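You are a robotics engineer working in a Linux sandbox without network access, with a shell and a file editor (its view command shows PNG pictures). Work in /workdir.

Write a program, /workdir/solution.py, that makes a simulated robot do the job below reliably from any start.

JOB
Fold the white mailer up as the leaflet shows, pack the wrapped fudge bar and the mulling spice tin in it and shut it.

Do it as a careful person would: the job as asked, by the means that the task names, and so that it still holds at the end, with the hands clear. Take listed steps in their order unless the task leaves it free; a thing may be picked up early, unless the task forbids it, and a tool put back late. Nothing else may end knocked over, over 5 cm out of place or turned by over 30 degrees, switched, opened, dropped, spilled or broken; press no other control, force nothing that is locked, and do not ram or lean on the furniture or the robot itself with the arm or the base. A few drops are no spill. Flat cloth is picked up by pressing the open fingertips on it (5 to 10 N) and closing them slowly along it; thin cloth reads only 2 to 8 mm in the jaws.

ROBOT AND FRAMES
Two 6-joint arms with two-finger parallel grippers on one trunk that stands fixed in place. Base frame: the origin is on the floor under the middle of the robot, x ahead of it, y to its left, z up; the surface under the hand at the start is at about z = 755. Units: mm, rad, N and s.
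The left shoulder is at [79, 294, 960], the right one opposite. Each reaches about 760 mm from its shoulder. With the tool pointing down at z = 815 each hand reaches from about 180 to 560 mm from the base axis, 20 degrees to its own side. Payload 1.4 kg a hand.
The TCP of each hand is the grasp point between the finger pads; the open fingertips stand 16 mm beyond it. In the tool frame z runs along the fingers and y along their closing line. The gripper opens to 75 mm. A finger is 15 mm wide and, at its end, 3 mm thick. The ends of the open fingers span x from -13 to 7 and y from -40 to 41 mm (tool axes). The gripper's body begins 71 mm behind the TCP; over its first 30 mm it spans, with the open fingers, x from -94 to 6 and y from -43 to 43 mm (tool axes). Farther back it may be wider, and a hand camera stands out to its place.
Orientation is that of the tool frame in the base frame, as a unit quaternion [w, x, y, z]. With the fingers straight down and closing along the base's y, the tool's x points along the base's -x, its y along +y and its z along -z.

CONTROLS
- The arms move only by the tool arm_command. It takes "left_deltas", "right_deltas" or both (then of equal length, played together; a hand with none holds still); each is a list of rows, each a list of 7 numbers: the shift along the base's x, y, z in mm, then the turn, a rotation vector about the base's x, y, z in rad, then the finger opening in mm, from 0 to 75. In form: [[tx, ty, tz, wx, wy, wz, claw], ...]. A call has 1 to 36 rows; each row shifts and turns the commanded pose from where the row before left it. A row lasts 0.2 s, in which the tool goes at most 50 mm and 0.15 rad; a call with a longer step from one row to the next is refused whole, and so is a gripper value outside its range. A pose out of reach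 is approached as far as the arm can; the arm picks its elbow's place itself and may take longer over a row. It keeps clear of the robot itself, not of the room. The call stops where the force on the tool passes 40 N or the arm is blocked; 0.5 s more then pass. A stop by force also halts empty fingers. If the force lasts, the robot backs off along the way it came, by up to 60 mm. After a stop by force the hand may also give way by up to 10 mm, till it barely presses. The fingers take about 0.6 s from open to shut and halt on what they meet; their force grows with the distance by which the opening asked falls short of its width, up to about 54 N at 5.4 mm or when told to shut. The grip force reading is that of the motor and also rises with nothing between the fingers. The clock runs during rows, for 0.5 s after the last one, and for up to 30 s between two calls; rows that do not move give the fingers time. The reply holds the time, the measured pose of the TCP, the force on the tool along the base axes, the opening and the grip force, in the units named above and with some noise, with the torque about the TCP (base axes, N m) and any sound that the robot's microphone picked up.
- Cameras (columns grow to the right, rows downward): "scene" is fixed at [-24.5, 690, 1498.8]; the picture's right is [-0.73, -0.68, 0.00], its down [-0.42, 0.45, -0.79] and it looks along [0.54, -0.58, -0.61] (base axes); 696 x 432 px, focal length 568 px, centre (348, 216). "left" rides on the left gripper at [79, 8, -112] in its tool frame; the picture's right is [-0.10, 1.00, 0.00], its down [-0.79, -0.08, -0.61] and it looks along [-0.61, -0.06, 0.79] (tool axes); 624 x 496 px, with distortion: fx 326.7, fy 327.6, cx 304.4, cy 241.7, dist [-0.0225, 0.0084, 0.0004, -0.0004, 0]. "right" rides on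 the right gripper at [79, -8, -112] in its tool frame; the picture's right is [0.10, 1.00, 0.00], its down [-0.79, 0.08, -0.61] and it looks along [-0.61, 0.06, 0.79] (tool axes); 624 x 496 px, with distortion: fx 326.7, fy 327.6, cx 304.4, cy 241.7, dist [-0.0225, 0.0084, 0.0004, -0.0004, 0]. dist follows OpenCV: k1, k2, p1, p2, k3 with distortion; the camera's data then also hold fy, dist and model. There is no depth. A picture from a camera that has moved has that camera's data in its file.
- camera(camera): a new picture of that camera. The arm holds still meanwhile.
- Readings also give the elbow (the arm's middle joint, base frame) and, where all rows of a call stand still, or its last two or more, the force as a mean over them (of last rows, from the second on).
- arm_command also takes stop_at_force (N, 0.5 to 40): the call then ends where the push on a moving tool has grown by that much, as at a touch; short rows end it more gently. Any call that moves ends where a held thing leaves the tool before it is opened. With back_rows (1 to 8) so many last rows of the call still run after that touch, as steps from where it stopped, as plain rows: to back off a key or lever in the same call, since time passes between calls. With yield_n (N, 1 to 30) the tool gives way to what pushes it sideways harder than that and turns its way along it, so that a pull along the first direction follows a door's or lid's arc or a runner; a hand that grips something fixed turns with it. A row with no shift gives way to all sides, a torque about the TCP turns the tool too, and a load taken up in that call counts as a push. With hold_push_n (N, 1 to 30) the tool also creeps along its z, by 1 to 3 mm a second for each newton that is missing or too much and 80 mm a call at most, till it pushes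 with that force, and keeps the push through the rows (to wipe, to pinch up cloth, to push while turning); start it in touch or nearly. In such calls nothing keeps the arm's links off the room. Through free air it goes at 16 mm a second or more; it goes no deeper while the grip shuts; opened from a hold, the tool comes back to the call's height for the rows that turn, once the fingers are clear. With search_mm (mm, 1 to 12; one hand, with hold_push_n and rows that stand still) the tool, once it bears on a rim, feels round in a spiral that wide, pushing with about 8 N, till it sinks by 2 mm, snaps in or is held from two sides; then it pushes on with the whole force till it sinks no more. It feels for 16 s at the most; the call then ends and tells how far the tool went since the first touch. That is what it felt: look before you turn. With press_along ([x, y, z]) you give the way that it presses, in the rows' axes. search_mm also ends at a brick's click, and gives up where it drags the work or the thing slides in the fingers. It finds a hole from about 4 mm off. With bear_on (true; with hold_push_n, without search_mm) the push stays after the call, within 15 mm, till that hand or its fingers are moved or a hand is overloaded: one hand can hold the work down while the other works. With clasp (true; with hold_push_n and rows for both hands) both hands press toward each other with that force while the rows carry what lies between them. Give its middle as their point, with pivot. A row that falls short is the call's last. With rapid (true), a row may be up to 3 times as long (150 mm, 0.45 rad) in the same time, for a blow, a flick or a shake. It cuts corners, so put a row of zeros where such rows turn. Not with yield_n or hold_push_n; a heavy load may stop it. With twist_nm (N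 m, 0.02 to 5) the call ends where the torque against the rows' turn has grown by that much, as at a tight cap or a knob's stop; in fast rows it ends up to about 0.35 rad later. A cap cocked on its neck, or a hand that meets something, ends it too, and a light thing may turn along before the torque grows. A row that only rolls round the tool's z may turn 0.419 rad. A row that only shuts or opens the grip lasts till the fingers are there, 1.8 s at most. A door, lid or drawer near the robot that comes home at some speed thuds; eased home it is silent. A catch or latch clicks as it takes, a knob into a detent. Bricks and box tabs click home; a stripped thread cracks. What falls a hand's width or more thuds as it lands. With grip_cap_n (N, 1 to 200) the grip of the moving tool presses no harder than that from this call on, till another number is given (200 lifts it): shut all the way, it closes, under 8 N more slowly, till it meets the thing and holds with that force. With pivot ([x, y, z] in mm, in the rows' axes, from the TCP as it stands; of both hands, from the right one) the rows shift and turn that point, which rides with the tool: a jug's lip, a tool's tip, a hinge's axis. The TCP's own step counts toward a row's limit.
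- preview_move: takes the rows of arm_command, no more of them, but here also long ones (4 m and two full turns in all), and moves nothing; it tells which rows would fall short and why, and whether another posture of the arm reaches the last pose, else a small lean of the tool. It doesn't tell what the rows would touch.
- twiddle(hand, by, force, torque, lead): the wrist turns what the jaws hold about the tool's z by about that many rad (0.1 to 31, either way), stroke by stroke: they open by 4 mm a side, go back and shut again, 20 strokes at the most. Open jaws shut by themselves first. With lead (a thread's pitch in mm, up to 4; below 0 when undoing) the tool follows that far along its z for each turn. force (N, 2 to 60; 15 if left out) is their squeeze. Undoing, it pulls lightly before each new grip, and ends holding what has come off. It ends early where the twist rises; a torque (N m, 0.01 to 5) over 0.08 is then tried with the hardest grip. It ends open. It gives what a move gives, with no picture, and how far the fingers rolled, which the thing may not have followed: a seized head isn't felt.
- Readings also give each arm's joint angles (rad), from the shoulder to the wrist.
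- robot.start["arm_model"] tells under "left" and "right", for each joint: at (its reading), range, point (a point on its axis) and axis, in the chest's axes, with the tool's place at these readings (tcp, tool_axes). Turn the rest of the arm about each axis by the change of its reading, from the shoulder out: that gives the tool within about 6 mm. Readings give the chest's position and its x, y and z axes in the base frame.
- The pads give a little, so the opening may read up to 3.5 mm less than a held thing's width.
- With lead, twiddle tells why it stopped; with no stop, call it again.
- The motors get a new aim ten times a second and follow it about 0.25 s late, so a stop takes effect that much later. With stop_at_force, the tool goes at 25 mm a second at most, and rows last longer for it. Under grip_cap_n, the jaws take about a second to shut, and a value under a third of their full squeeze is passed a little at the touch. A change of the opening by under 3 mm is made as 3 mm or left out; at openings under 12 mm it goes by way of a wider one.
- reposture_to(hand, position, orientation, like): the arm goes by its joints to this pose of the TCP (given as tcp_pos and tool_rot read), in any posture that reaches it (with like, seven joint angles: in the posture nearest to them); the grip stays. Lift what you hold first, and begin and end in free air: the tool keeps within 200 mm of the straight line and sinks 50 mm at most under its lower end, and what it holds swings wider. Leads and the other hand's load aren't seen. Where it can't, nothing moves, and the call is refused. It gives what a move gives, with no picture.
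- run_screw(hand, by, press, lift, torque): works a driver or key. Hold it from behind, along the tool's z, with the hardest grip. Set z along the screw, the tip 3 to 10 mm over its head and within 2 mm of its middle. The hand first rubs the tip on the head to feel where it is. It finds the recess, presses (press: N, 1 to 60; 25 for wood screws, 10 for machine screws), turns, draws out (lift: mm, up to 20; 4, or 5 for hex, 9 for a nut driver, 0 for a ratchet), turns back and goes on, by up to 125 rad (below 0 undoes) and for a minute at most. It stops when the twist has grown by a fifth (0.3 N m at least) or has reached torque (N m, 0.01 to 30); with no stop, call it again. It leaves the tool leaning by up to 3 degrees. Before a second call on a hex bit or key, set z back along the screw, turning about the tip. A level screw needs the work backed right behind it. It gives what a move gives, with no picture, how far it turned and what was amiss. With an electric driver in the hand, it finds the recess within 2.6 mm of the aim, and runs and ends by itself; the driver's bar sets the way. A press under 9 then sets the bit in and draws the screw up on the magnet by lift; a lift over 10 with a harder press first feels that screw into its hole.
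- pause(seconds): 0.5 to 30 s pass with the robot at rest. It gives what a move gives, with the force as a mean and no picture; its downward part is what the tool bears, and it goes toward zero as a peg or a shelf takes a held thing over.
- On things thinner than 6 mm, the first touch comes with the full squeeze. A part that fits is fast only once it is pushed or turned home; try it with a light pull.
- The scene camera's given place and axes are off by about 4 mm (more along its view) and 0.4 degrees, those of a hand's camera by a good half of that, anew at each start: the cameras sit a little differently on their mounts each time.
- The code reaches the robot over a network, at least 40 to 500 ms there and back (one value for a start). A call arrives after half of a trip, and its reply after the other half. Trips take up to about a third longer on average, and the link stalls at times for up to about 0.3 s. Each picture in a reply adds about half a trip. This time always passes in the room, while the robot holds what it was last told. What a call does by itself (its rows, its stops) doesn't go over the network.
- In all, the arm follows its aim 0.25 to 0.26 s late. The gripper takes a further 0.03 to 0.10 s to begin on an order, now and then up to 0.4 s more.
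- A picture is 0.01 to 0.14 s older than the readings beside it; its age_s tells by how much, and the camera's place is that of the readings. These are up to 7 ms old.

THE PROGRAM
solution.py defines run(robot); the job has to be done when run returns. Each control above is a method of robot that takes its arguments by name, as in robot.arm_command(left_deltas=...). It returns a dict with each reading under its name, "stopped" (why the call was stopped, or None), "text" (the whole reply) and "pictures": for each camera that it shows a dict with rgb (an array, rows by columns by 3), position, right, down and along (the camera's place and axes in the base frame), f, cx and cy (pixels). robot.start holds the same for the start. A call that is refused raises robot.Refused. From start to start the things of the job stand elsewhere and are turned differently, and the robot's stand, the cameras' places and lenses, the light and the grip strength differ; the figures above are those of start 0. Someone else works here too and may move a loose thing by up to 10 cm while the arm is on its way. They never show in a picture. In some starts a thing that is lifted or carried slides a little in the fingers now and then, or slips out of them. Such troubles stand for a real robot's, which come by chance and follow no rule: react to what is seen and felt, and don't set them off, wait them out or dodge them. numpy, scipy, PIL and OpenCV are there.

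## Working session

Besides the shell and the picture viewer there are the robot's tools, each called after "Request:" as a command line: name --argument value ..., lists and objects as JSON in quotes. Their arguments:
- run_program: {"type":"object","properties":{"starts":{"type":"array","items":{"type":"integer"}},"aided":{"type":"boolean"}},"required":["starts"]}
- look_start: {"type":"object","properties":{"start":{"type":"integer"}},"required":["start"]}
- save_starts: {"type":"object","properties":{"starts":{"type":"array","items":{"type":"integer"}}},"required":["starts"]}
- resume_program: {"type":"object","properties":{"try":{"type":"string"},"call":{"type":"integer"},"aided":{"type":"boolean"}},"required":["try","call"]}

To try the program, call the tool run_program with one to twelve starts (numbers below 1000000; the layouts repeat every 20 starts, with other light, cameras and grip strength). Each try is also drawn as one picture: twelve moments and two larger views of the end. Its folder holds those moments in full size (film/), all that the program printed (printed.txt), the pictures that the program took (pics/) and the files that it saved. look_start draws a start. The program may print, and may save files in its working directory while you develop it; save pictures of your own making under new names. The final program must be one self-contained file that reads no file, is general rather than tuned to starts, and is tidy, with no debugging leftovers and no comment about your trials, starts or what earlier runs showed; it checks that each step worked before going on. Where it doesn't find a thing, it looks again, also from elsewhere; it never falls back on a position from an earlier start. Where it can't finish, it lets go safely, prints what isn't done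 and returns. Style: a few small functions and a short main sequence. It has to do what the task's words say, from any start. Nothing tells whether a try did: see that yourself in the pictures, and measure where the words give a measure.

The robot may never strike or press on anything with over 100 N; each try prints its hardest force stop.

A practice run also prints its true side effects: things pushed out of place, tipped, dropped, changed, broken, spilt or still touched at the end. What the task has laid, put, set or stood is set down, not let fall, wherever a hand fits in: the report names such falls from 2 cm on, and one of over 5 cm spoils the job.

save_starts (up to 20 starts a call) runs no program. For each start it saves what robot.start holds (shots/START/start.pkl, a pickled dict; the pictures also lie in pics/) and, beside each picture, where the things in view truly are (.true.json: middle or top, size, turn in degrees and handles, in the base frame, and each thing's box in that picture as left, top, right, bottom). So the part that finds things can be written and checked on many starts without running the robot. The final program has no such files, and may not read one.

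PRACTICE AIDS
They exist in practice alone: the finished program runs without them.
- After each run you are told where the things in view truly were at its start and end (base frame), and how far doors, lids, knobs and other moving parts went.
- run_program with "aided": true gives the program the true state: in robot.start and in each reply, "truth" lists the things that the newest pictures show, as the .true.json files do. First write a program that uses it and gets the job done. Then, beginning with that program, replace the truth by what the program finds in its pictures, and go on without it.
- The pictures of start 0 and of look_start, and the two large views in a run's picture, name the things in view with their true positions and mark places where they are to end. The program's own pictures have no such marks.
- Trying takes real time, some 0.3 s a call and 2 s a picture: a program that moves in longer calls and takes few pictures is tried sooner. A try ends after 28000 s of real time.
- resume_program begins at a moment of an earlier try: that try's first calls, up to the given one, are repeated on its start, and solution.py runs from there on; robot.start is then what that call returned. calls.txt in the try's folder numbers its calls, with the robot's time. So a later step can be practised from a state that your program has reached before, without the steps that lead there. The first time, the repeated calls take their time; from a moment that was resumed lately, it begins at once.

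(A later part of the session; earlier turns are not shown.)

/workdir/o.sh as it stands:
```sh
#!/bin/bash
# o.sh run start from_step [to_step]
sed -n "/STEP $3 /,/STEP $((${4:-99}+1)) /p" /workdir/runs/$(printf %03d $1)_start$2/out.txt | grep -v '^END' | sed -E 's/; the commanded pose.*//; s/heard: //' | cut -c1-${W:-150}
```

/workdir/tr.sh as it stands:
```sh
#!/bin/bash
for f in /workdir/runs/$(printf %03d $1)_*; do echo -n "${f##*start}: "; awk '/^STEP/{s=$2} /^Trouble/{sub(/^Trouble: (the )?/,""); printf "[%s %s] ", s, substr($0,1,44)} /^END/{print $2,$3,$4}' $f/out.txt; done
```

Request:
run_program --starts '[150,160,162,165,167,169,172,173,175,178]' --aided true

```text
start 150: the program ran to its end; ended at 944 s after 516 calls; force stops 0; side effects: none; picture: runs/069_start150/film.png
truly, at the start (base frame, mm): white mailer middle [425.0, 130.0, 756.0], turned -90.0 degrees; wrapped fudge bar middle [585.0, 492.0, 764.0], turned 151.0 degrees; white mailer inside top [429.0, 130.0, 758.0], turned -90.0 degrees; mulling spice tin middle [558.0, -237.0, 764.0], turned -100.0 degrees; white mailer left inner wall middle [425.0, 316.0, 756.0], turned to 0.0 degrees (shut 90.0, open 0.0); white mailer left front ear middle [342.0, 239.0, 756.0], turned to -0.0 degrees (shut 90.0, open 0.0); white mailer left wall top middle [425.0, 283.0, 756.0], turned to 0.0 degrees (shut 90.0, open 0.0); white mailer left outer wall middle [425.0, 249.0, 756.0], turned to -0.0 degrees (shut 90.0, open 0.0); white mailer right inner wall middle [425.0, -56.0, 756.0], turned to 0.0 degrees (shut 90.0, open 0.0); white mailer left back ear middle [508.0, 239.0, 756.0], turned to 0.0 degrees (shut 90.0, open 0.0)
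truly, at the end (base frame, mm): white mailer middle [382.0, 1.0, 756.0], turned -90.0 degrees; white mailer left wall top middle [382.0, 86.0, 818.0], turned to 79.3 degrees (shut 90.0, open 0.0); white mailer right wall top middle [382.0, -84.0, 818.0], turned to 81.9 degrees (shut 90.0, open 0.0); white mailer left lid wing middle [383.0, 77.0, 793.0], turned to 92.2 degrees (shut 90.0, open 0.0); white mailer left outer wall middle [382.0, 90.0, 787.0], turned to 89.6 degrees (shut 90.0, open 0.0); white mailer left inner wall middle [382.0, 82.0, 789.0], turned to 99.9 degrees (shut 90.0, open 0.0); white mailer right lid wing middle [382.0, -76.0, 793.0], turned to 90.8 degrees (shut 90.0, open 0.0); white mailer right outer wall middle [382.0, -87.0, 787.0], turned to 89.6 degrees (shut 90.0, open 0.0); white mailer right inner wall middle [382.0, -80.0, 788.0], turned to 97.3 degrees (shut 90.0, open 0.0); white mailer lid middle [382.0, 1.0, 816.0], turned to 91.0 degrees (shut 90.0, open 0.0); white mailer tuck flap middle [330.0, 1.0, 787.0], turned to 88.6 degrees (shut 90.0, open 0.0); white mailer front wall middle [327.0, 1.0, 787.0], turned to 89.2 degrees (shut 90.0, open 0.0); white mailer back wall middle [435.0, 1.0, 787.0], turned to 91.2 degrees (shut 90.0, open 0.0)
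truly, parts that move: white mailer left inner wall turns from 90 (shut) to 0 (open) degrees: 0 at the start, 0 to 111.4 on the way, 99.9 at the end; white mailer left front ear turns from 90 (shut) to 0 (open) degrees: -0 at the start, -6.7 to 157.5 on the way, 89.5 at the end; white mailer left wall top turns from 90 (shut) to 0 (open) degrees: 0 at the start, -0.1 to 84.5 on the way, 79.3 at the end; white mailer left outer wall turns from 90 (shut) to 0 (open) degrees: -0 at the start, -0.1 to 90.1 on the way, 89.6 at the end; white mailer right inner wall turns from 90 (shut) to 0 (open) degrees: 0 at the start, 0 to 110.5 on the way, 97.3 at the end; white mailer left back ear turns from 90 (shut) to 0 (open) degrees: 0 at the start, -29.8 to 160.8 on the way, 89.5 at the end; white mailer right wall top turns from 90 (shut) to 0 (open) degrees: 0 at the start, -1 to 95.2 on the way, 81.9 at the end; white mailer right outer wall turns from 90 (shut) to 0 (open) degrees: -0 at the start, -2.9 to 90.4 on the way, 89.6 at the end
all done

start 160: the program ran to its end; ended at 1132 s after 524 calls; force stops 0; side effects: none; picture: runs/069_start160/film.png
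truly, at the start (base frame, mm): white mailer middle [425.0, 80.0, 756.0], turned -90.0 degrees; wrapped fudge bar middle [578.0, 449.0, 764.0], turned -136.0 degrees; white mailer inside top [429.0, 80.0, 758.0], turned -90.0 degrees; mulling spice tin middle [589.0, -283.0, 764.0], turned -66.0 degrees; white mailer left front ear middle [342.0, 189.0, 756.0], turned to -0.0 degrees (shut 90.0, open 0.0); white mailer left wall top middle [425.0, 233.0, 756.0], turned to 0.0 degrees (shut 90.0, open 0.0); white mailer left outer wall middle [425.0, 199.0, 756.0], turned to -0.0 degrees (shut 90.0, open 0.0); white mailer left inner wall middle [425.0, 266.0, 756.0], turned to 0.0 degrees (shut 90.0, open 0.0); white mailer front wall middle [341.0, 80.0, 756.0], turned to 0.0 degrees (shut 90.0, open 0.0); white mailer left back ear middle [508.0, 189.0, 756.0], turned to 0.0 degrees (shut 90.0, open 0.0); white mailer back wall middle [510.0, 80.0, 756.0], turned to -0.0 degrees (shut 90.0, open 0.0); white mailer right front ear middle [342.0, -29.0, 756.0], turned to -0.0 degrees (shut 90.0, open 0.0); white mailer left lid wing middle [593.0, 179.0, 756.0], turned to 0.0 degrees (shut 90.0, open 0.0); white mailer right outer wall middle [425.0, -39.0, 756.0], turned to -0.0 degrees (shut 90.0, open 0.0); white mailer lid middle [592.0, 80.0, 756.0], turned to -0.0 degrees (shut 90.0, open 0.0); white mailer right back ear middle [508.0, -29.0, 756.0], turned to 0.0 degrees (shut 90.0, open 0.0)
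truly, at the end (base frame, mm): white mailer middle [392.0, 5.0, 756.0], turned -91.0 degrees; white mailer left wall top middle [393.0, 90.0, 818.0], turned to 80.7 degrees (shut 90.0, open 0.0); white mailer right wall top middle [390.0, -81.0, 818.0], turned to 83.1 degrees (shut 90.0, open 0.0); white mailer left lid wing middle [394.0, 81.0, 793.0], turned to 91.6 degrees (shut 90.0, open 0.0); white mailer left outer wall middle [393.0, 93.0, 787.0], turned to 89.6 degrees (shut 90.0, open 0.0); white mailer right lid wing middle [392.0, -73.0, 793.0], turned to 89.1 degrees (shut 90.0, open 0.0); white mailer left inner wall middle [393.0, 86.0, 789.0], turned to 98.6 degrees (shut 90.0, open 0.0); white mailer right outer wall middle [390.0, -84.0, 787.0], turned to 89.6 degrees (shut 90.0, open 0.0); white mailer right inner wall middle [391.0, -77.0, 788.0], turned to 96.2 degrees (shut 90.0, open 0.0); white mailer lid middle [392.0, 4.0, 816.0], turned to 91.1 degrees (shut 90.0, open 0.0); white mailer tuck flap middle [341.0, 5.0, 787.0], turned to 88.5 degrees (shut 90.0, open 0.0); white mailer front wall middle [338.0, 5.0, 787.0], turned to 89.4 degrees (shut 90.0, open 0.0); white mailer back wall middle [445.0, 4.0, 787.0], turned to 91.0 degrees (shut 90.0, open 0.0)
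truly, parts that move: white mailer left front ear turns from 90 (shut) to 0 (open) degrees: -0 at the start, -29.5 to 153.7 on the way, 89.5 at the end; white mailer left wall top turns from 90 (shut) to 0 (open) degrees: 0 at the start, -0.1 to 95.2 on the way, 80.7 at the end; white mailer left outer wall turns from 90 (shut) to 0 (open) degrees: -0 at the start, -0.1 to 90.4 on the way, 89.6 at the end; white mailer left inner wall turns from 90 (shut) to 0 (open) degrees: 0 at the start, 0 to 111.1 on the way, 98.6 at the end; white mailer front wall turns from 90 (shut) to 0 (open) degrees: 0 at the start, 0 to 149 on the way, 89.4 at the end; white mailer left back ear turns from 90 (shut) to 0 (open) degrees: 0 at the start, -34.8 to 159.4 on the way, 89.5 at the end; white mailer back wall turns from 90 (shut) to 0 (open) degrees: -0 at the start, -0.2 to 150.1 on the way, 91 at the end; white mailer right front ear turns from 90 (shut) to 0 (open) degrees: -0 at the start, -29.5 to 160.2 on the way, 89.6 at the end
all done

start 162: the program ran to its end; ended at 572 s after 266 calls; force stops 0; side effects: none; picture: runs/069_start162/film.png
truly, at the start (base frame, mm): white mailer middle [275.0, -70.0, 756.0], turned -90.0 degrees; wrapped fudge bar middle [381.0, 311.0, 764.0], turned -159.0 degrees; white mailer inside top [279.0, -70.0, 758.0], turned -90.0 degrees; mulling spice tin middle [403.0, -379.0, 764.0], turned -94.0 degrees; white mailer right back ear middle [358.0, -179.0, 756.0], turned to 0.0 degrees (shut 90.0, open 0.0); white mailer right outer wall middle [275.0, -189.0, 756.0], turned to -0.0 degrees (shut 90.0, open 0.0); white mailer right wall top middle [275.0, -223.0, 756.0], turned to 0.0 degrees (shut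 90.0, open 0.0); white mailer right inner wall middle [275.0, -256.0, 756.0], turned to 0.0 degrees (shut 90.0, open 0.0); white mailer right lid wing middle [443.0, -169.0, 756.0], turned to 0.0 degrees (shut 90.0, open 0.0); white mailer back wall middle [360.0, -70.0, 756.0], turned to -0.0 degrees (shut 90.0, open 0.0); white mailer right front ear middle [192.0, -179.0, 756.0], turned to -0.0 degrees (shut 90.0, open 0.0); white mailer lid middle [442.0, -70.0, 756.0], turned to -0.0 degrees (shut 90.0, open 0.0); white mailer front wall middle [191.0, -70.0, 756.0], turned to 0.0 degrees (shut 90.0, open 0.0); white mailer tuck flap middle [522.0, -70.0, 756.0], turned to -0.0 degrees (shut 90.0, open 0.0); white mailer left back ear middle [358.0, 39.0, 756.0], turned to 0.0 degrees (shut 90.0, open 0.0); white mailer left lid wing middle [443.0, 29.0, 756.0], turned to 0.0 degrees (shut 90.0, open 0.0)
truly, at the end (base frame, mm): white mailer middle [378.0, -13.0, 756.0], turned -91.0 degrees; wrapped fudge bar middle [381.0, 311.0, 764.0], turned -159.0 degrees; white mailer inside top [382.0, -13.0, 758.0], turned -91.0 degrees; mulling spice tin middle [403.0, -379.0, 764.0], turned -94.0 degrees; white mailer left lid wing middle [446.0, 85.0, 870.0], turned to -1.4 degrees (shut 90.0, open 0.0); white mailer right lid wing middle [441.0, -113.0, 870.0], turned to -0.6 degrees (shut 90.0, open 0.0); white mailer left inner wall middle [382.0, 173.0, 757.0], turned to 0.2 degrees (shut 90.0, open 0.0); white mailer right inner wall middle [375.0, -199.0, 757.0], turned to 0.5 degrees (shut 90.0, open 0.0); white mailer left wall top middle [381.0, 140.0, 757.0], turned to 0.0 degrees (shut 90.0, open 0.0); white mailer left front ear middle [348.0, 71.0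, 787.0], turned to 93.9 degrees (shut 90.0, open 0.0); white mailer right wall top middle [375.0, -165.0, 757.0], turned to -0.5 degrees (shut 90.0, open 0.0); white mailer left back ear middle [443.0, 94.0, 785.0], turned to -14.9 degrees (shut 90.0, open 0.0); white mailer right back ear middle [439.0, -122.0, 785.0], turned to -14.9 degrees (shut 90.0, open 0.0); white mailer tuck flap middle [451.0, -14.0, 948.0], turned to -0.9 degrees (shut 90.0, open 0.0); white mailer right front ear middle [345.0, -94.0, 787.0], turned to 97.1 degrees (shut 90.0, open 0.0); white mailer left outer wall middle [380.0, 106.0, 757.0], turned to 0.1 degrees (shut 90.0, open 0.0)
truly, parts that move: white mailer right back ear turns from 90 (shut) to 0 (open) degrees: 0 at the start, -32.5 to 0 on the way, -14.9 at the end; white mailer right outer wall turns from 90 (shut) to 0 (open) degrees: -0 at the start, -1.3 to 2.6 on the way, 0.3 at the end; white mailer right wall top turns from 90 (shut) to 0 (open) degrees: 0 at the start, -1.1 to 2.1 on the way, -0.5 at the end; white mailer right inner wall turns from 90 (shut) to 0 (open) degrees: 0 at the start, 0 to 2 on the way, 0.5 at the end; white mailer right lid wing turns from 90 (shut) to 0 (open) degrees: 0 at the start, -0.7 to 0.1 on the way, -0.6 at the end; white mailer back wall turns from 90 (shut) to 0 (open) degrees: -0 at the start, -0.2 to 149.4 on the way, 84.4 at the end; white mailer right front ear turns from 90 (shut) to 0 (open) degrees: -0 at the start, -26.9 to 161.9 on the way, 97.1 at the end; white mailer lid turns from 90 (shut) to 0 (open) degrees: -0 at the start, -0.5 to 10.7 on the way, 0.2 at the end
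FAILED 7 fold the right front ear in

start 165: the program ran to its end; ended at 936 s after 487 calls; force stops 0; side effects: none; picture: runs/069_start165/film.png
truly, at the start (base frame, mm): white mailer middle [375.0, 130.0, 756.0], turned -90.0 degrees; wrapped fudge bar middle [511.0, 474.0, 764.0], turned -93.0 degrees; white mailer inside top [379.0, 130.0, 758.0], turned -90.0 degrees; mulling spice tin middle [544.0, -192.0, 764.0], turned -44.0 degrees; white mailer left inner wall middle [375.0, 316.0, 756.0], turned to 0.0 degrees (shut 90.0, open 0.0); white mailer left wall top middle [375.0, 283.0, 756.0], turned to 0.0 degrees (shut 90.0, open 0.0); white mailer left front ear middle [292.0, 239.0, 756.0], turned to -0.0 degrees (shut 90.0, open 0.0); white mailer left outer wall middle [375.0, 249.0, 756.0], turned to -0.0 degrees (shut 90.0, open 0.0); white mailer right inner wall middle [375.0, -56.0, 756.0], turned to 0.0 degrees (shut 90.0, open 0.0); white mailer right wall top middle [375.0, -23.0, 756.0], turned to 0.0 degrees (shut 90.0, open 0.0)
truly, at the end (base frame, mm): white mailer middle [386.0, -2.0, 756.0], turned -91.0 degrees; white mailer left wall top middle [388.0, 83.0, 818.0], turned to 83.2 degrees (shut 90.0, open 0.0); white mailer right wall top middle [385.0, -87.0, 818.0], turned to 80.6 degrees (shut 90.0, open 0.0); white mailer left lid wing middle [388.0, 75.0, 793.0], turned to 90.8 degrees (shut 90.0, open 0.0); white mailer left outer wall middle [388.0, 87.0, 787.0], turned to 89.6 degrees (shut 90.0, open 0.0); white mailer left inner wall middle [388.0, 80.0, 788.0], turned to 96.1 degrees (shut 90.0, open 0.0); white mailer right lid wing middle [386.0, -79.0, 793.0], turned to 90.6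 degrees (shut 90.0, open 0.0); white mailer right outer wall middle [385.0, -90.0, 787.0], turned to 89.6 degrees (shut 90.0, open 0.0); white mailer right inner wall middle [385.0, -83.0, 789.0], turned to 98.6 degrees (shut 90.0, open 0.0); white mailer lid middle [386.0, -2.0, 815.0], turned to 91.1 degrees (shut 90.0, open 0.0); white mailer tuck flap middle [335.0, -1.0, 786.0], turned to 88.5 degrees (shut 90.0, open 0.0); white mailer front wall middle [332.0, -1.0, 787.0], turned to 89.2 degrees (shut 90.0, open 0.0); white mailer back wall middle [439.0, -3.0, 787.0], turned to 91.2 degrees (shut 90.0, open 0.0)
truly, parts that move: white mailer left inner wall turns from 90 (shut) to 0 (open) degrees: 0 at the start, 0 to 111.1 on the way, 96.1 at the end; white mailer left wall top turns from 90 (shut) to 0 (open) degrees: 0 at the start, -0.1 to 98 on the way, 83.2 at the end; white mailer left front ear turns from 90 (shut) to 0 (open) degrees: -0 at the start, -26.6 to 152.6 on the way, 89.5 at the end; white mailer left outer wall turns from 90 (shut) to 0 (open) degrees: -0 at the start, -0.1 to 90.4 on the way, 89.6 at the end; white mailer right inner wall turns from 90 (shut) to 0 (open) degrees: 0 at the start, 0 to 108.2 on the way, 98.6 at the end; white mailer right wall top turns from 90 (shut) to 0 (open) degrees: 0 at the start, -0.7 to 90.9 on the way, 80.6 at the end; white mailer right outer wall turns from 90 (shut) to 0 (open) degrees: -0 at the start, -1.2 to 90.4 on the way, 89.6 at the end; white mailer right front ear turns from 90 (shut) to 0 (open) degrees: -0 at the start, -26.6 to 157.3 on the way, 89.9 at the end
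all done

start 167: the program ran to its end; ended at 1189 s after 622 calls; force stops 0; side effects: none; picture: runs/069_start167/film.png
truly, at the start (base frame, mm): white mailer middle [375.0, -20.0, 756.0], turned -90.0 degrees; wrapped fudge bar middle [521.0, 329.0, 764.0], turned 1.0 degrees; white mailer inside top [379.0, -20.0, 758.0], turned -90.0 degrees; mulling spice tin middle [544.0, -294.0, 764.0], turned 88.0 degrees; white mailer right front ear middle [292.0, -129.0, 756.0], turned to -0.0 degrees (shut 90.0, open 0.0); white mailer left front ear middle [292.0, 89.0, 756.0], turned to -0.0 degrees (shut 90.0, open 0.0); white mailer right outer wall middle [375.0, -139.0, 756.0], turned to -0.0 degrees (shut 90.0, open 0.0); white mailer left wall top middle [375.0, 133.0, 756.0], turned to 0.0 degrees (shut 90.0, open 0.0); white mailer left inner wall middle [375.0, 166.0, 756.0], turned to 0.0 degrees (shut 90.0, open 0.0); white mailer right wall top middle [375.0, -173.0, 756.0], turned to 0.0 degrees (shut 90.0, open 0.0); white mailer left outer wall middle [375.0, 99.0, 756.0], turned to -0.0 degrees (shut 90.0, open 0.0); white mailer front wall middle [291.0, -20.0, 756.0], turned to 0.0 degrees (shut 90.0, open 0.0); white mailer right inner wall middle [375.0, -206.0, 756.0], turned to 0.0 degrees (shut 90.0, open 0.0); white mailer right back ear middle [458.0, -129.0, 756.0], turned to 0.0 degrees (shut 90.0, open 0.0); white mailer left back ear middle [458.0, 89.0, 756.0], turned to 0.0 degrees (shut 90.0, open 0.0); white mailer back wall middle [460.0, -20.0, 756.0], turned to -0.0 degrees (shut 90.0, open 0.0)
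truly, at the end (base frame, mm): white mailer middle [447.0, 15.0, 756.0], turned -105.0 degrees; wrapped fudge bar middle [458.0, 44.0, 767.0], turned -13.0 degrees; white mailer inside top [451.0, 14.0, 758.0], turned -105.0 degrees; mulling spice tin middle [437.0, -15.0, 767.0], turned -14.0 degrees; white mailer left lid wing middle [463.0, 90.0, 830.0], turned to 91.0 degrees (shut 90.0, open 0.0); white mailer right lid wing middle [424.0, -59.0, 830.0], turned to 89.5 degrees (shut 90.0, open 0.0); white mailer left wall top middle [468.0, 97.0, 818.0], turned to 80.2 degrees (shut 90.0, open 0.0); white mailer right wall top middle [425.0, -67.0, 818.0], turned to 84.3 degrees (shut 90.0, open 0.0); white mailer left outer wall middle [469.0, 101.0, 787.0], turned to 89.6 degrees (shut 90.0, open 0.0); white mailer left inner wall middle [467.0, 94.0, 789.0], turned to 99.0 degrees (shut 90.0, open 0.0); white mailer right outer wall middle [424.0, -71.0, 787.0], turned to 89.6 degrees (shut 90.0, open 0.0); white mailer lid middle [457.0, 12.0, 848.0], turned to 53.3 degrees (shut 90.0, open 0.0); white mailer tuck flap middle [393.0, 29.0, 866.0], turned to 63.1 degrees (shut 90.0, open 0.0); white mailer right inner wall middle [426.0, -64.0, 788.0], turned to 95.0 degrees (shut 90.0, open 0.0); white mailer back wall middle [499.0, 2.0, 787.0], turned to 91.1 degrees (shut 90.0, open 0.0); white mailer front wall middle [395.0, 29.0, 787.0], turned to 90.8 degrees (shut 90.0, open 0.0)
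truly, parts that move: white mailer right front ear turns from 90 (shut) to 0 (open) degrees: -0 at the start, -31 to 153.2 on the way, 89.5 at the end; white mailer left front ear turns from 90 (shut) to 0 (open) degrees: -0 at the start, -31 to 154.3 on the way, 89.5 at the end; white mailer right outer wall turns from 90 (shut) to 0 (open) degrees: -0 at the start, -0.1 to 90.4 on the way, 89.6 at the end; white mailer left wall top turns from 90 (shut) to 0 (open) degrees: 0 at the start, -0.3 to 91.5 on the way, 80.2 at the end; white mailer left inner wall turns from 90 (shut) to 0 (open) degrees: 0 at the start, 0 to 108.1 on the way, 99 at the end; white mailer right wall top turns from 90 (shut) to 0 (open) degrees: 0 at the start, -0.9 to 98.6 on the way, 84.3 at the end; white mailer left outer wall turns from 90 (shut) to 0 (open) degrees: -0 at the start, -0.2 to 89.9 on the way, 89.6 at the end; white mailer front wall turns from 90 (shut) to 0 (open) degrees: 0 at the start, 0 to 149.4 on the way, 90.8 at the end
all done

start 169: the program ran to its end; ended at 871 s after 488 calls; force stops 0; side effects: none; picture: runs/069_start169/film.png
truly, at the start (base frame, mm): white mailer middle [325.0, 80.0, 756.0], turned -90.0 degrees; wrapped fudge bar middle [388.0, 474.0, 764.0], turned 20.0 degrees; white mailer inside top [329.0, 80.0, 758.0], turned -90.0 degrees; mulling spice tin middle [479.0, -289.0, 764.0], turned -103.0 degrees; white mailer left wall top middle [325.0, 233.0, 756.0], turned to 0.0 degrees (shut 90.0, open 0.0); white mailer left inner wall middle [325.0, 266.0, 756.0], turned to 0.0 degrees (shut 90.0, open 0.0); white mailer left outer wall middle [325.0, 199.0, 756.0], turned to -0.0 degrees (shut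 90.0, open 0.0); white mailer left back ear middle [408.0, 189.0, 756.0], turned to 0.0 degrees (shut 90.0, open 0.0); white mailer left front ear middle [242.0, 189.0, 756.0], turned to -0.0 degrees (shut 90.0, open 0.0); white mailer left lid wing middle [493.0, 179.0, 756.0], turned to 0.0 degrees (shut 90.0, open 0.0); white mailer back wall middle [410.0, 80.0, 756.0], turned to -0.0 degrees (shut 90.0, open 0.0); white mailer front wall middle [241.0, 80.0, 756.0], turned to 0.0 degrees (shut 90.0, open 0.0); white mailer lid middle [492.0, 80.0, 756.0], turned to -0.0 degrees (shut 90.0, open 0.0); white mailer tuck flap middle [572.0, 80.0, 756.0], turned to -0.0 degrees (shut 90.0, open 0.0); white mailer right back ear middle [408.0, -29.0, 756.0], turned to 0.0 degrees (shut 90.0, open 0.0); white mailer right outer wall middle [325.0, -39.0, 756.0], turned to -0.0 degrees (shut 90.0, open 0.0)
truly, at the end (base frame, mm): white mailer middle [381.0, 7.0, 756.0], turned -91.0 degrees; white mailer left wall top middle [382.0, 92.0, 818.0], turned to 84.4 degrees (shut 90.0, open 0.0); white mailer right wall top middle [380.0, -78.0, 818.0], turned to 83.4 degrees (shut 90.0, open 0.0); white mailer left lid wing middle [383.0, 83.0, 793.0], turned to 91.7 degrees (shut 90.0, open 0.0); white mailer left outer wall middle [382.0, 95.0, 787.0], turned to 89.6 degrees (shut 90.0, open 0.0); white mailer left inner wall middle [382.0, 88.0, 788.0], turned to 94.9 degrees (shut 90.0, open 0.0); white mailer right lid wing middle [381.0, -70.0, 793.0], turned to 91.5 degrees (shut 90.0, open 0.0); white mailer right outer wall middle [380.0, -82.0, 787.0], turned to 89.6 degrees (shut 90.0, open 0.0); white mailer right inner wall middle [380.0, -75.0, 788.0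], turned to 95.8 degrees (shut 90.0, open 0.0); white mailer lid middle [381.0, 7.0, 815.0], turned to 91.3 degrees (shut 90.0, open 0.0); white mailer front wall middle [327.0, 7.0, 787.0], turned to 89.2 degrees (shut 90.0, open 0.0); white mailer tuck flap middle [330.0, 7.0, 786.0], turned to 88.3 degrees (shut 90.0, open 0.0); white mailer back wall middle [434.0, 6.0, 787.0], turned to 91.2 degrees (shut 90.0, open 0.0); leaflet middle [740.0, 300.0, 888.0], turned -90.0 degrees
truly, parts that move: white mailer left wall top turns from 90 (shut) to 0 (open) degrees: 0 at the start, -0.1 to 98.3 on the way, 84.4 at the end; white mailer left inner wall turns from 90 (shut) to 0 (open) degrees: 0 at the start, 0 to 104.7 on the way, 94.9 at the end; white mailer left outer wall turns from 90 (shut) to 0 (open) degrees: -0 at the start, -0 to 90.6 on the way, 89.6 at the end; white mailer left back ear turns from 90 (shut) to 0 (open) degrees: 0 at the start, -31.2 to 154 on the way, 89.5 at the end; white mailer left front ear turns from 90 (shut) to 0 (open) degrees: -0 at the start, -25.9 to 162.4 on the way, 89.5 at the end; white mailer left lid wing turns from 90 (shut) to 0 (open) degrees: 0 at the start, -14.1 to 156.1 on the way, 91.7 at the end; white mailer back wall turns from 90 (shut) to 0 (open) degrees: -0 at the start, -0.2 to 149.1 on the way, 91.2 at the end; white mailer front wall turns from 90 (shut) to 0 (open) degrees: 0 at the start, 0 to 147.6 on the way, 89.2 at the end
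all done

start 172: the program ran to its end; ended at 950 s after 477 calls; force stops 0; side effects: none; picture: runs/069_start172/film.png
truly, at the start (base frame, mm): white mailer middle [375.0, 130.0, 756.0], turned -90.0 degrees; wrapped fudge bar middle [466.0, 458.0, 764.0], turned 141.0 degrees; white mailer inside top [379.0, 130.0, 758.0], turned -90.0 degrees; mulling spice tin middle [513.0, -240.0, 764.0], turned -71.0 degrees; white mailer left front ear middle [292.0, 239.0, 756.0], turned to -0.0 degrees (shut 90.0, open 0.0); white mailer left outer wall middle [375.0, 249.0, 756.0], turned to -0.0 degrees (shut 90.0, open 0.0); white mailer left wall top middle [375.0, 283.0, 756.0], turned to 0.0 degrees (shut 90.0, open 0.0); white mailer left inner wall middle [375.0, 316.0, 756.0], turned to 0.0 degrees (shut 90.0, open 0.0); white mailer front wall middle [291.0, 130.0, 756.0], turned to 0.0 degrees (shut 90.0, open 0.0); white mailer left back ear middle [458.0, 239.0, 756.0], turned to 0.0 degrees (shut 90.0, open 0.0); white mailer back wall middle [460.0, 130.0, 756.0], turned to -0.0 degrees (shut 90.0, open 0.0); white mailer right front ear middle [292.0, 21.0, 756.0], turned to -0.0 degrees (shut 90.0, open 0.0); white mailer left lid wing middle [543.0, 229.0, 756.0], turned to 0.0 degrees (shut 90.0, open 0.0); white mailer right outer wall middle [375.0, 11.0, 756.0], turned to -0.0 degrees (shut 90.0, open 0.0); white mailer lid middle [542.0, 130.0, 756.0], turned to -0.0 degrees (shut 90.0, open 0.0); white mailer right back ear middle [458.0, 21.0, 756.0], turned to 0.0 degrees (shut 90.0, open 0.0)
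truly, at the end (base frame, mm): white mailer middle [379.0, -1.0, 756.0], turned -89.0 degrees; white mailer left wall top middle [378.0, 85.0, 818.0], turned to 81.4 degrees (shut 90.0, open 0.0); white mailer right wall top middle [380.0, -86.0, 818.0], turned to 83.4 degrees (shut 90.0, open 0.0); white mailer left lid wing middle [379.0, 76.0, 793.0], turned to 91.3 degrees (shut 90.0, open 0.0); white mailer left outer wall middle [378.0, 88.0, 787.0], turned to 89.6 degrees (shut 90.0, open 0.0); white mailer left inner wall middle [378.0, 81.0, 789.0], turned to 97.9 degrees (shut 90.0, open 0.0); white mailer right lid wing middle [381.0, -76.0, 793.0], turned to 92.9 degrees (shut 90.0, open 0.0); white mailer right outer wall middle [381.0, -89.0, 787.0], turned to 89.6 degrees (shut 90.0, open 0.0); white mailer right inner wall middle [380.0, -82.0, 788.0], turned to 95.9 degrees (shut 90.0, open 0.0); white mailer lid middle [380.0, -1.0, 815.0], turned to 91.3 degrees (shut 90.0, open 0.0); white mailer tuck flap middle [328.0, -1.0, 786.0], turned to 88.2 degrees (shut 90.0, open 0.0); white mailer front wall middle [325.0, -1.0, 787.0], turned to 89.3 degrees (shut 90.0, open 0.0); white mailer back wall middle [433.0, 0.0, 787.0], turned to 91.1 degrees (shut 90.0, open 0.0)
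truly, parts that move: white mailer left front ear turns from 90 (shut) to 0 (open) degrees: -0 at the start, -28 to 157.6 on the way, 89.5 at the end; white mailer left outer wall turns from 90 (shut) to 0 (open) degrees: -0 at the start, -0.2 to 90.5 on the way, 89.6 at the end; white mailer left wall top turns from 90 (shut) to 0 (open) degrees: 0 at the start, -0.2 to 94.5 on the way, 81.4 at the end; white mailer left inner wall turns from 90 (shut) to 0 (open) degrees: 0 at the start, 0 to 111.3 on the way, 97.9 at the end; white mailer front wall turns from 90 (shut) to 0 (open) degrees: 0 at the start, 0 to 148.7 on the way, 89.3 at the end; white mailer left back ear turns from 90 (shut) to 0 (open) degrees: 0 at the start, -29.2 to 158 on the way, 89.5 at the end; white mailer back wall turns from 90 (shut) to 0 (open) degrees: -0 at the start, -0.2 to 148.7 on the way, 91.1 at the end; white mailer right front ear turns from 90 (shut) to 0 (open) degrees: -0 at the start, -28 to 154.3 on the way, 89.7 at the end
all done

start 173: the program ran to its end; ended at 970 s after 515 calls; force stops 1, the hardest at 40 N; side effects: none; picture: runs/069_start173/film.png
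truly, at the start (base frame, mm): white mailer middle [425.0, 30.0, 756.0], turned -90.0 degrees; wrapped fudge bar middle [556.0, 348.0, 764.0], turned -9.0 degrees; white mailer inside top [429.0, 30.0, 758.0], turned -90.0 degrees; mulling spice tin middle [565.0, -311.0, 764.0], turned -96.0 degrees; white mailer right front ear middle [342.0, -79.0, 756.0], turned to -0.0 degrees (shut 90.0, open 0.0); white mailer right wall top middle [425.0, -123.0, 756.0], turned to 0.0 degrees (shut 90.0, open 0.0); white mailer right outer wall middle [425.0, -89.0, 756.0], turned to -0.0 degrees (shut 90.0, open 0.0); white mailer right inner wall middle [425.0, -156.0, 756.0], turned to 0.0 degrees (shut 90.0, open 0.0); white mailer front wall middle [341.0, 30.0, 756.0], turned to 0.0 degrees (shut 90.0, open 0.0); white mailer right back ear middle [508.0, -79.0, 756.0], turned to 0.0 degrees (shut 90.0, open 0.0); white mailer back wall middle [510.0, 30.0, 756.0], turned to -0.0 degrees (shut 90.0, open 0.0); white mailer left front ear middle [342.0, 139.0, 756.0], turned to -0.0 degrees (shut 90.0, open 0.0); white mailer right lid wing middle [593.0, -69.0, 756.0], turned to 0.0 degrees (shut 90.0, open 0.0); white mailer left outer wall middle [425.0, 149.0, 756.0], turned to -0.0 degrees (shut 90.0, open 0.0); white mailer left inner wall middle [425.0, 216.0, 756.0], turned to 0.0 degrees (shut 90.0, open 0.0); white mailer lid middle [592.0, 30.0, 756.0], turned to -0.0 degrees (shut 90.0, open 0.0)
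truly, at the end (base frame, mm): white mailer middle [399.0, 10.0, 756.0], turned -90.0 degrees; white mailer left wall top middle [399.0, 95.0, 818.0], turned to 79.8 degrees (shut 90.0, open 0.0); white mailer right wall top middle [398.0, -76.0, 818.0], turned to 80.9 degrees (shut 90.0, open 0.0); white mailer left lid wing middle [400.0, 85.0, 793.0], turned to 92.9 degrees (shut 90.0, open 0.0); white mailer left outer wall middle [399.0, 98.0, 787.0], turned to 89.6 degrees (shut 90.0, open 0.0); white mailer left inner wall middle [399.0, 91.0, 789.0], turned to 99.4 degrees (shut 90.0, open 0.0); white mailer right lid wing middle [399.0, -68.0, 793.0], turned to 89.4 degrees (shut 90.0, open 0.0); white mailer right outer wall middle [398.0, -79.0, 787.0], turned to 89.6 degrees (shut 90.0, open 0.0); white mailer right inner wall middle [398.0, -72.0, 789.0], turned to 98.4 degrees (shut 90.0, open 0.0); white mailer lid middle [399.0, 10.0, 815.0], turned to 91.1 degrees (shut 90.0, open 0.0); white mailer tuck flap middle [347.0, 10.0, 786.0], turned to 88.5 degrees (shut 90.0, open 0.0); white mailer front wall middle [344.0, 10.0, 787.0], turned to 89.3 degrees (shut 90.0, open 0.0); white mailer back wall middle [452.0, 9.0, 787.0], turned to 91.1 degrees (shut 90.0, open 0.0); leaflet middle [805.0, 284.0, 888.0], turned -86.0 degrees
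truly, parts that move: white mailer right front ear turns from 90 (shut) to 0 (open) degrees: -0 at the start, -21.5 to 154.2 on the way, 89.5 at the end; white mailer right wall top turns from 90 (shut) to 0 (open) degrees: 0 at the start, -0.7 to 96.4 on the way, 80.9 at the end; white mailer right outer wall turns from 90 (shut) to 0 (open) degrees: -0 at the start, -0.2 to 90.1 on the way, 89.6 at the end; white mailer right inner wall turns from 90 (shut) to 0 (open) degrees: 0 at the start, 0 to 111.8 on the way, 98.4 at the end; white mailer front wall turns from 90 (shut) to 0 (open) degrees: 0 at the start, 0 to 146 on the way, 89.3 at the end; white mailer right back ear turns from 90 (shut) to 0 (open) degrees: 0 at the start, -34.4 to 162.8 on the way, 89.5 at the end; white mailer back wall turns from 90 (shut) to 0 (open) degrees: -0 at the start, -0.2 to 149.9 on the way, 91.1 at the end; white mailer left front ear turns from 90 (shut) to 0 (open) degrees: -0 at the start, -21.5 to 158 on the way, 89.5 at the end
all done

start 175: the program ran to its end; ended at 1086 s after 556 calls; force stops 1, the hardest at 40 N; side effects: none; picture: runs/069_start175/film.png
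truly, at the start (base frame, mm): white mailer middle [275.0, 80.0, 756.0], turned -90.0 degrees; wrapped fudge bar middle [384.0, 406.0, 764.0], turned -44.0 degrees; white mailer inside top [279.0, 80.0, 758.0], turned -90.0 degrees; mulling spice tin middle [430.0, -225.0, 764.0], turned 97.0 degrees; white mailer left inner wall middle [275.0, 266.0, 756.0], turned to 0.0 degrees (shut 90.0, open 0.0); white mailer right wall top middle [275.0, -73.0, 756.0], turned to 0.0 degrees (shut 90.0, open 0.0); white mailer right outer wall middle [275.0, -39.0, 756.0], turned to -0.0 degrees (shut 90.0, open 0.0); white mailer left wall top middle [275.0, 233.0, 756.0], turned to 0.0 degrees (shut 90.0, open 0.0); white mailer right inner wall middle [275.0, -106.0, 756.0], turned to 0.0 degrees (shut 90.0, open 0.0); white mailer left outer wall middle [275.0, 199.0, 756.0], turned to -0.0 degrees (shut 90.0, open 0.0); white mailer right back ear middle [358.0, -29.0, 756.0], turned to 0.0 degrees (shut 90.0, open 0.0); white mailer right front ear middle [192.0, -29.0, 756.0], turned to -0.0 degrees (shut 90.0, open 0.0); white mailer left back ear middle [358.0, 189.0, 756.0], turned to 0.0 degrees (shut 90.0, open 0.0); white mailer left front ear middle [192.0, 189.0, 756.0], turned to -0.0 degrees (shut 90.0, open 0.0); white mailer left lid wing middle [443.0, 179.0, 756.0], turned to 0.0 degrees (shut 90.0, open 0.0); white mailer back wall middle [360.0, 80.0, 756.0], turned to -0.0 degrees (shut 90.0, open 0.0)
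truly, at the end (base frame, mm): white mailer middle [313.0, 4.0, 756.0], turned -80.0 degrees; white mailer left wall top middle [298.0, 88.0, 818.0], turned to 83.8 degrees (shut 90.0, open 0.0); white mailer right wall top middle [328.0, -80.0, 818.0], turned to 80.5 degrees (shut 90.0, open 0.0); white mailer left lid wing middle [301.0, 79.0, 793.0], turned to 91.6 degrees (shut 90.0, open 0.0); white mailer left outer wall middle [298.0, 91.0, 787.0], turned to 89.6 degrees (shut 90.0, open 0.0); white mailer left inner wall middle [299.0, 84.0, 788.0], turned to 95.4 degrees (shut 90.0, open 0.0); white mailer right lid wing middle [327.0, -72.0, 793.0], turned to 90.5 degrees (shut 90.0, open 0.0); white mailer right outer wall middle [328.0, -84.0, 787.0], turned to 89.6 degrees (shut 90.0, open 0.0); white mailer right inner wall middle [327.0, -77.0, 789.0], turned to 98.7 degrees (shut 90.0, open 0.0); white mailer lid middle [313.0, 4.0, 815.0], turned to 91.1 degrees (shut 90.0, open 0.0); white mailer tuck flap middle [262.0, -5.0, 786.0], turned to 88.5 degrees (shut 90.0, open 0.0); white mailer front wall middle [259.0, -6.0, 787.0], turned to 89.3 degrees (shut 90.0, open 0.0); white mailer back wall middle [366.0, 13.0, 787.0], turned to 91.1 degrees (shut 90.0, open 0.0); leaflet middle [662.0, 307.0, 888.0], turned -88.0 degrees
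truly, parts that move: white mailer left inner wall turns from 90 (shut) to 0 (open) degrees: 0 at the start, 0 to 106.2 on the way, 95.4 at the end; white mailer right wall top turns from 90 (shut) to 0 (open) degrees: 0 at the start, -0.9 to 94.6 on the way, 80.5 at the end; white mailer right outer wall turns from 90 (shut) to 0 (open) degrees: -0 at the start, -2.8 to 90.4 on the way, 89.6 at the end; white mailer left wall top turns from 90 (shut) to 0 (open) degrees: 0 at the start, -0.2 to 95.1 on the way, 83.8 at the end; white mailer right inner wall turns from 90 (shut) to 0 (open) degrees: 0 at the start, 0 to 110.9 on the way, 98.7 at the end; white mailer left outer wall turns from 90 (shut) to 0 (open) degrees: -0 at the start, -0.2 to 90.4 on the way, 89.6 at the end; white mailer right back ear turns from 90 (shut) to 0 (open) degrees: 0 at the start, -28.5 to 165.5 on the way, 89.5 at the end; white mailer right front ear turns from 90 (shut) to 0 (open) degrees: -0 at the start, -27.8 to 147.5 on the way, 89.5 at the end
all done

start 178: the program ran to its end; ended at 554 s after 305 calls; force stops 0; side effects: none; picture: runs/069_start178/film.png
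truly, at the start (base frame, mm): white mailer middle [275.0, -70.0, 756.0], turned -90.0 degrees; wrapped fudge bar middle [369.0, 288.0, 764.0], turned 62.0 degrees; white mailer inside top [279.0, -70.0, 758.0], turned -90.0 degrees; mulling spice tin middle [405.0, -413.0, 764.0], turned -88.0 degrees; white mailer left outer wall middle [275.0, 49.0, 756.0], turned to -0.0 degrees (shut 90.0, open 0.0); white mailer left wall top middle [275.0, 83.0, 756.0], turned to 0.0 degrees (shut 90.0, open 0.0); white mailer left inner wall middle [275.0, 116.0, 756.0], turned to 0.0 degrees (shut 90.0, open 0.0); white mailer left front ear middle [192.0, 39.0, 756.0], turned to -0.0 degrees (shut 90.0, open 0.0); white mailer left back ear middle [358.0, 39.0, 756.0], turned to 0.0 degrees (shut 90.0, open 0.0); white mailer right outer wall middle [275.0, -189.0, 756.0], turned to -0.0 degrees (shut 90.0, open 0.0); white mailer front wall middle [191.0, -70.0, 756.0], turned to 0.0 degrees (shut 90.0, open 0.0); white mailer right wall top middle [275.0, -223.0, 756.0], turned to 0.0 degrees (shut 90.0, open 0.0); white mailer back wall middle [360.0, -70.0, 756.0], turned to -0.0 degrees (shut 90.0, open 0.0); white mailer right back ear middle [358.0, -179.0, 756.0], turned to 0.0 degrees (shut 90.0, open 0.0); white mailer right inner wall middle [275.0, -256.0, 756.0], turned to 0.0 degrees (shut 90.0, open 0.0); white mailer right front ear middle [192.0, -179.0, 756.0], turned to -0.0 degrees (shut 90.0, open 0.0)
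truly, at the end (base frame, mm): white mailer middle [390.0, -5.0, 756.0], turned -91.0 degrees; wrapped fudge bar middle [361.0, 351.0, 764.0], turned 75.0 degrees; white mailer inside top [394.0, -5.0, 758.0], turned -91.0 degrees; mulling spice tin middle [405.0, -413.0, 764.0], turned -88.0 degrees; white mailer left lid wing middle [457.0, 94.0, 870.0], turned to -1.2 degrees (shut 90.0, open 0.0); white mailer right lid wing middle [455.0, -105.0, 870.0], turned to -0.8 degrees (shut 90.0, open 0.0); white mailer left inner wall middle [393.0, 181.0, 757.0], turned to 0.5 degrees (shut 90.0, open 0.0); white mailer right inner wall middle [388.0, -191.0, 757.0], turned to 0.5 degrees (shut 90.0, open 0.0); white mailer left wall top middle [392.0, 148.0, 757.0], turned to 0.4 degrees (shut 90.0, open 0.0); white mailer left front ear middle [360.0, 79.0, 787.0], turned to 92.7 degrees (shut 90.0, open 0.0); white mailer left back ear middle [455.0, 102.0, 785.0], turned to -14.4 degrees (shut 90.0, open 0.0); white mailer right wall top middle [388.0, -158.0, 757.0], turned to -0.6 degrees (shut 90.0, open 0.0); white mailer tuck flap middle [464.0, -6.0, 948.0], turned to -0.9 degrees (shut 90.0, open 0.0); white mailer right back ear middle [452.0, -114.0, 785.0], turned to -14.4 degrees (shut 90.0, open 0.0); white mailer right front ear middle [358.0, -87.0, 787.0], turned to 95.8 degrees (shut 90.0, open 0.0); white mailer left outer wall middle [392.0, 114.0, 757.0], turned to 0.1 degrees (shut 90.0, open 0.0)
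truly, parts that move: white mailer left outer wall turns from 90 (shut) to 0 (open) degrees: -0 at the start, -0.3 to 0.3 on the way, 0.1 at the end; white mailer left wall top turns from 90 (shut) to 0 (open) degrees: 0 at the start, -0.2 to 0.5 on the way, 0.4 at the end; white mailer left inner wall turns from 90 (shut) to 0 (open) degrees: 0 at the start, 0 to 0.7 on the way, 0.5 at the end; white mailer left front ear turns from 90 (shut) to 0 (open) degrees: -0 at the start, -28.4 to 156.4 on the way, 92.7 at the end; white mailer left back ear turns from 90 (shut) to 0 (open) degrees: 0 at the start, -31.7 to 0.3 on the way, -14.4 at the end; white mailer right outer wall turns from 90 (shut) to 0 (open) degrees: -0 at the start, -0.8 to 2.6 on the way, 0.3 at the end; white mailer front wall turns from 90 (shut) to 0 (open) degrees: 0 at the start, 0 to 148.8 on the way, 87.6 at the end; white mailer right wall top turns from 90 (shut) to 0 (open) degrees: 0 at the start, -1 to 2.1 on the way, -0.6 at the end
FAILED 7 fold the right front ear in
```

```bash
cd /workdir; ./tr.sh 69; ./o.sh 69 162 7 | head -40; echo; ./o.sh 69 178 7 | head -40
```

```text
150: [0 right hand cannot reach [476.  70. 820.]] all done 516
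160: [17 lid does not stay shut] all done 524
162: [7 right front ear does not stay in] [7 right front ear does not stay in] [7 right front ear does not stay in] [7 right front ear does not stay in] FAILED 7 fold
165: all done 487
167: [8 left back ear does not stay in] [12 fudge bar has slipped] [17 lid does not stay shut] [17 lid does not stay shut] [17 lid does not stay shut] all done 622
169: all done 488
172: all done 477
173: [4 stopped in row 4 (left hand): the force on t] all done 515
175: [10 stopped in row 2 (left hand): the force on t] [16 right wing does not stay in] [17 lid does not bend] all done 556
178: [7 right front ear does not stay in] [7 right front ear does not stay in] [7 right front ear does not stay in] [7 right front ear does not stay in] FAILED 7 fold
STEP 7 fold the right front ear in call 171 t370 real682
 #32 173 fold_ear:1071 L 0.81 0.81 0.81 0.81 M384,4,-0 d0,1 err8,10,1 h4 front=87/88 back=86/87
 #33 179 fold_ear:1073 R 0.87 0.87 M387,0,-0 d2,0 err10,9,1 h2 front=87/88 back=85/86 RFE=-12/-12 RW=1/-1
 #34 190 fold_ear:1079 R 0.78 0.79 0.79 0.78 0.78 0.79 0.79 0.78 M385,1,0 d-1,1 err8,10,1 h2 front=87/88 back=85/86 RFE=16/92
Trouble: the right front ear does not stay in
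 #35 196 fold_ear:1071 L 0.76 0.76 0.75 0.75 M386,2,0 d0,0 err9,11,1 h4 front=86/87 back=85/87 RFE!16/92
 #36 204 fold_ear:1073 R 0.81 0.78 0.80 0.78 M385,-4,-1 d0,-4 err9,9,0 h2 front=87/88 back=85/86 RFE=17/92 RW=1/-1
 #37 214 fold_ear:1079 R 0.77 0.76 0.78 0.77 0.77 0.76 0.77 0.76 M384,-2,-0 d-2,2 err8,11,1 h2 front=87/88 back=85/86 RFE=16/93
Trouble: the right front ear does not stay in
 #38 220 fold_ear:1071 L 0.74 0.74 0.74 0.75 M384,-1,-0 d-0,1 err8,12,1 h4 front=87/88 back=85/86 RFE!16/93
 #39 227 fold_ear:1073 R 0.78 0.77 0.79 0.77 M383,-2,-0 d-2,-2 err7,10,1 h2 front=87/88 back=84/85 RFE=17/93 RW=1/-1
 #40 237 fold_ear:1079 R 0.77 0.76 0.80 0.76 0.77 0.79 0.80 0.77 M385,-1,-0 d2,0 err9,11,1 h2 front=87/88 back=84/85 RFE=16/96
Trouble: the right front ear does not stay in
 #41 243 fold_ear:1071 L 0.75 0.75 0.75 0.75 M384,-1,-0 d-1,0 err8,11,1 h5 front=87/88 back=84/85 RFE!16/96
 #42 251 fold_ear:1073 R 0.81 0.79 0.81 0.79 M385,-2,-0 d0,-2 err7,11,1 h2 front=87/88 back=83/84 RFE=16/96 RW=1/-1
 #43 262 fold_ear:1079 R 0.78 0.78 0.81 0.78 0.77 0.78 0.81 0.78 M386,-2,-0 d0,0 err8,11,1 h2 front=86/87 back=83/84 RFE=17/97
Trouble: the right front ear does not stay in

STEP 7 fold the right front ear in call 208 t374 real753
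 #37 210 fold_ear:1071 L 0.88 0.88 M383,4,0 d1,1 err-6,5,0 h4 front=87/88 back=86/87
 #38 218 fold_ear:1073 R 0.83 0.83 M385,-4,-0 d0,-4 err-5,1,1 h1 front=88/88 back=85/86 RFE=-12/-12 RW=1/-1
 #39 229 fold_ear:1079 R 0.74 0.74 0.75 0.74 0.74 0.74 0.75 0.74 M383,-2,0 d-2,2 err-7,3,1 h1 front=87/88 back=85/86 RFE=16/92
Trouble: the right front ear does not stay in
 #40 235 fold_ear:1071 L 0.80 0.80 0.80 0.80 M385,-0,0 d2,2 err-5,5,1 h5 front=87/88 back=85/86 RFE!16/92
 #41 241 fold_ear:1073 R 0.75 0.74 0.74 0.74 M383,-2,0 d-2,-2 err-7,3,0 h1 front=87/88 back=85/86 RFE=16/92 RW=1/-1
 #42 252 fold_ear:1079 R 0.73 0.73 0.76 0.73 0.73 0.73 0.76 0.73 M384,-2,0 d1,-1 err-6,3,0 h0 front=87/88 back=85/86 RFE=15/95
Trouble: the right front ear does not stay in
 #43 258 fold_ear:1071 L 0.79 0.79 0.80 0.80 M385,-1,-0 d2,1 err-5,4,1 h5 front=86/88 back=85/85 RFE!15/95
 #44 266 fold_ear:1073 R 0.77 0.75 0.75 0.75 M383,-2,0 d-2,-2 err-7,4,0 h1 front=87/88 back=84/85 RFE=15/95 RW=1/-1
 #45 276 fold_ear:1079 R 0.74 0.73 0.77 0.73 0.74 0.74 0.77 0.73 M383,-3,0 d-0,-1 err-7,2,1 h0 front=87/88 back=84/85 RFE=16/96
Trouble: the right front ear does not stay in
 #46 282 fold_ear:1071 L 0.81 0.81 0.81 0.81 M385,-1,-0 d2,2 err-5,5,1 h5 front=87/88 back=84/85 RFE!16/96
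 #47 290 fold_ear:1073 R 0.77 0.75 0.77 0.75 M385,-2,-0 d0,-2 err-5,3,1 h0 front=87/88 back=84/84 RFE=16/96 RW=1/-1
 #48 301 fold_ear:1079 R 0.74 0.75 0.76 0.75 0.74 0.75 0.75 0.75 M383,-2,-0 d-2,-0 err-7,3,1 h0 front=87/88 back=83/84 RFE=17/96
Trouble: the right front ear does not stay in
```

```bash
cd /workdir && ./o.sh 69 167 17 | head -60
```

```text
STEP 17 shut the lid call 474 t912 real2190
 #77 476 shut_lid:1449 L 0.78 0.79 0.57 0.78 0.78 0.79 0.57 0.78 M385,4,0 d1,3 err9,3,-1 h3 lid=-1/-1 flap=77/78
 #78 479 shut_lid:1452 R 0.79 0.79 M383,-1,1 d-2,-4 err7,-2,-0 h2
 #79 485 shut_lid:1455 L 0.75 0.76 0.76 0.75 M384,2,0 d1,3 err8,0,-1 h3 lid=-0/-0 flap=77/78
 #80 500 shut_lid:1458 L 0.43 0.59 0.44 0.58 0.44 0.58 M384,5,1 d-0,3 err8,3,-0 h3 lid=62/59 flap=77/78
 #81 519 shut_lid:1467 L 0.12 0.14 0.14 0.15 0.50 0.59 0.58 0.58 0.50 0.59 0.58 0.58 M408,7,-9 d25,2 err8,1,0 h3 lid=55/53 flap!88/63
 #82 521 shut_lid:1467 L 0.55 0.54 0.48 0.53 0.54 0.55 0.54 0.54 0.54 0.55 0.54 0.54 M408,9,-9 d-1,2 err8,3,0 h3 lid=55/53 flap!88/63
Trouble: the lid does not stay shut
 #83 525 shut_lid:1449 L 0.56 0.64 0.38 0.48 0.55 0.64 0.28 0.50 0.55 0.64 0.24 0.36 M407,9,-9 d-0,-0 err7,3,0 h4 lid=55/53 flap=62/63
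 #84 528 shut_lid:1452 R 0.72 0.71 M407,5,-8 d0,-4 err7,-1,1 h1
 #85 534 shut_lid:1455 L 0.61 0.61 0.61 0.62 0.61 0.62 M411,8,-7 d4,4 err7,1,-0 h3 lid=54/53 flap=63/63
 #86 554 shut_lid:1467 L 0.49 0.58 0.57 0.56 0.45 0.57 0.56 0.57 0.45 0.57 0.56 0.57 M416,11,-7 d4,4 err9,3,-0 h2 lid=53/53 flap!88/63
Trouble: the lid does not stay shut
 #87 558 shut_lid:1449 L 0.53 0.62 0.37 0.62 0.54 0.61 0.38 0.61 0.54 0.61 0.20 0.40 M417,10,-7 d1,-1 err10,2,0 h3 lid=53/53 flap=63/63
 #88 561 shut_lid:1452 R 0.65 0.65 M415,5,-6 d-1,-5 err8,-3,1 h2
 #89 567 shut_lid:1455 L 0.60 0.59 0.59 0.59 0.59 0.59 M418,8,-5 d3,3 err7,-0,-0 h3 lid=52/53 flap=63/63
 #90 587 shut_lid:1467 L 0.52 0.60 0.52 0.59 0.52 0.60 0.60 0.59 0.52 0.60 0.60 0.59 M421,11,-6 d2,4 err7,2,-1 h3 lid=55/53 flap!88/63
Trouble: the lid does not stay shut
 #91 591 shut_lid:1449 L 0.58 0.67 0.37 0.63 0.57 0.67 0.22 0.34 M422,12,-6 d1,1 err8,3,-1 h3 lid=55/53 flap=63/63
 #92 594 shut_lid:1452 R 0.70 0.70 M421,7,-5 d-1,-5 err7,-2,-0 h2
 #93 600 shut_lid:1455 L 0.66 0.66 0.66 0.66 M425,12,-4 d4,5 err7,1,-1 h3 lid=55/53 flap=63/64
 #94 620 shut_lid:1467 L 0.11 0.13 0.12 0.12 0.50 0.62 0.50 0.61 0.31 0.31 0.49 0.61 M454,16,-15 d29,6 err7,1,0 h3 lid=55/53 flap!88/63
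 #95 622 shut_lid:1467 L 0.50 0.49 0.49 0.54 0.49 0.49 0.45 0.52 0.49 0.49 0.45 0.52 M454,17,-15 d-0,0 err7,2,0 h2 lid=83/53 flap!80/63
```

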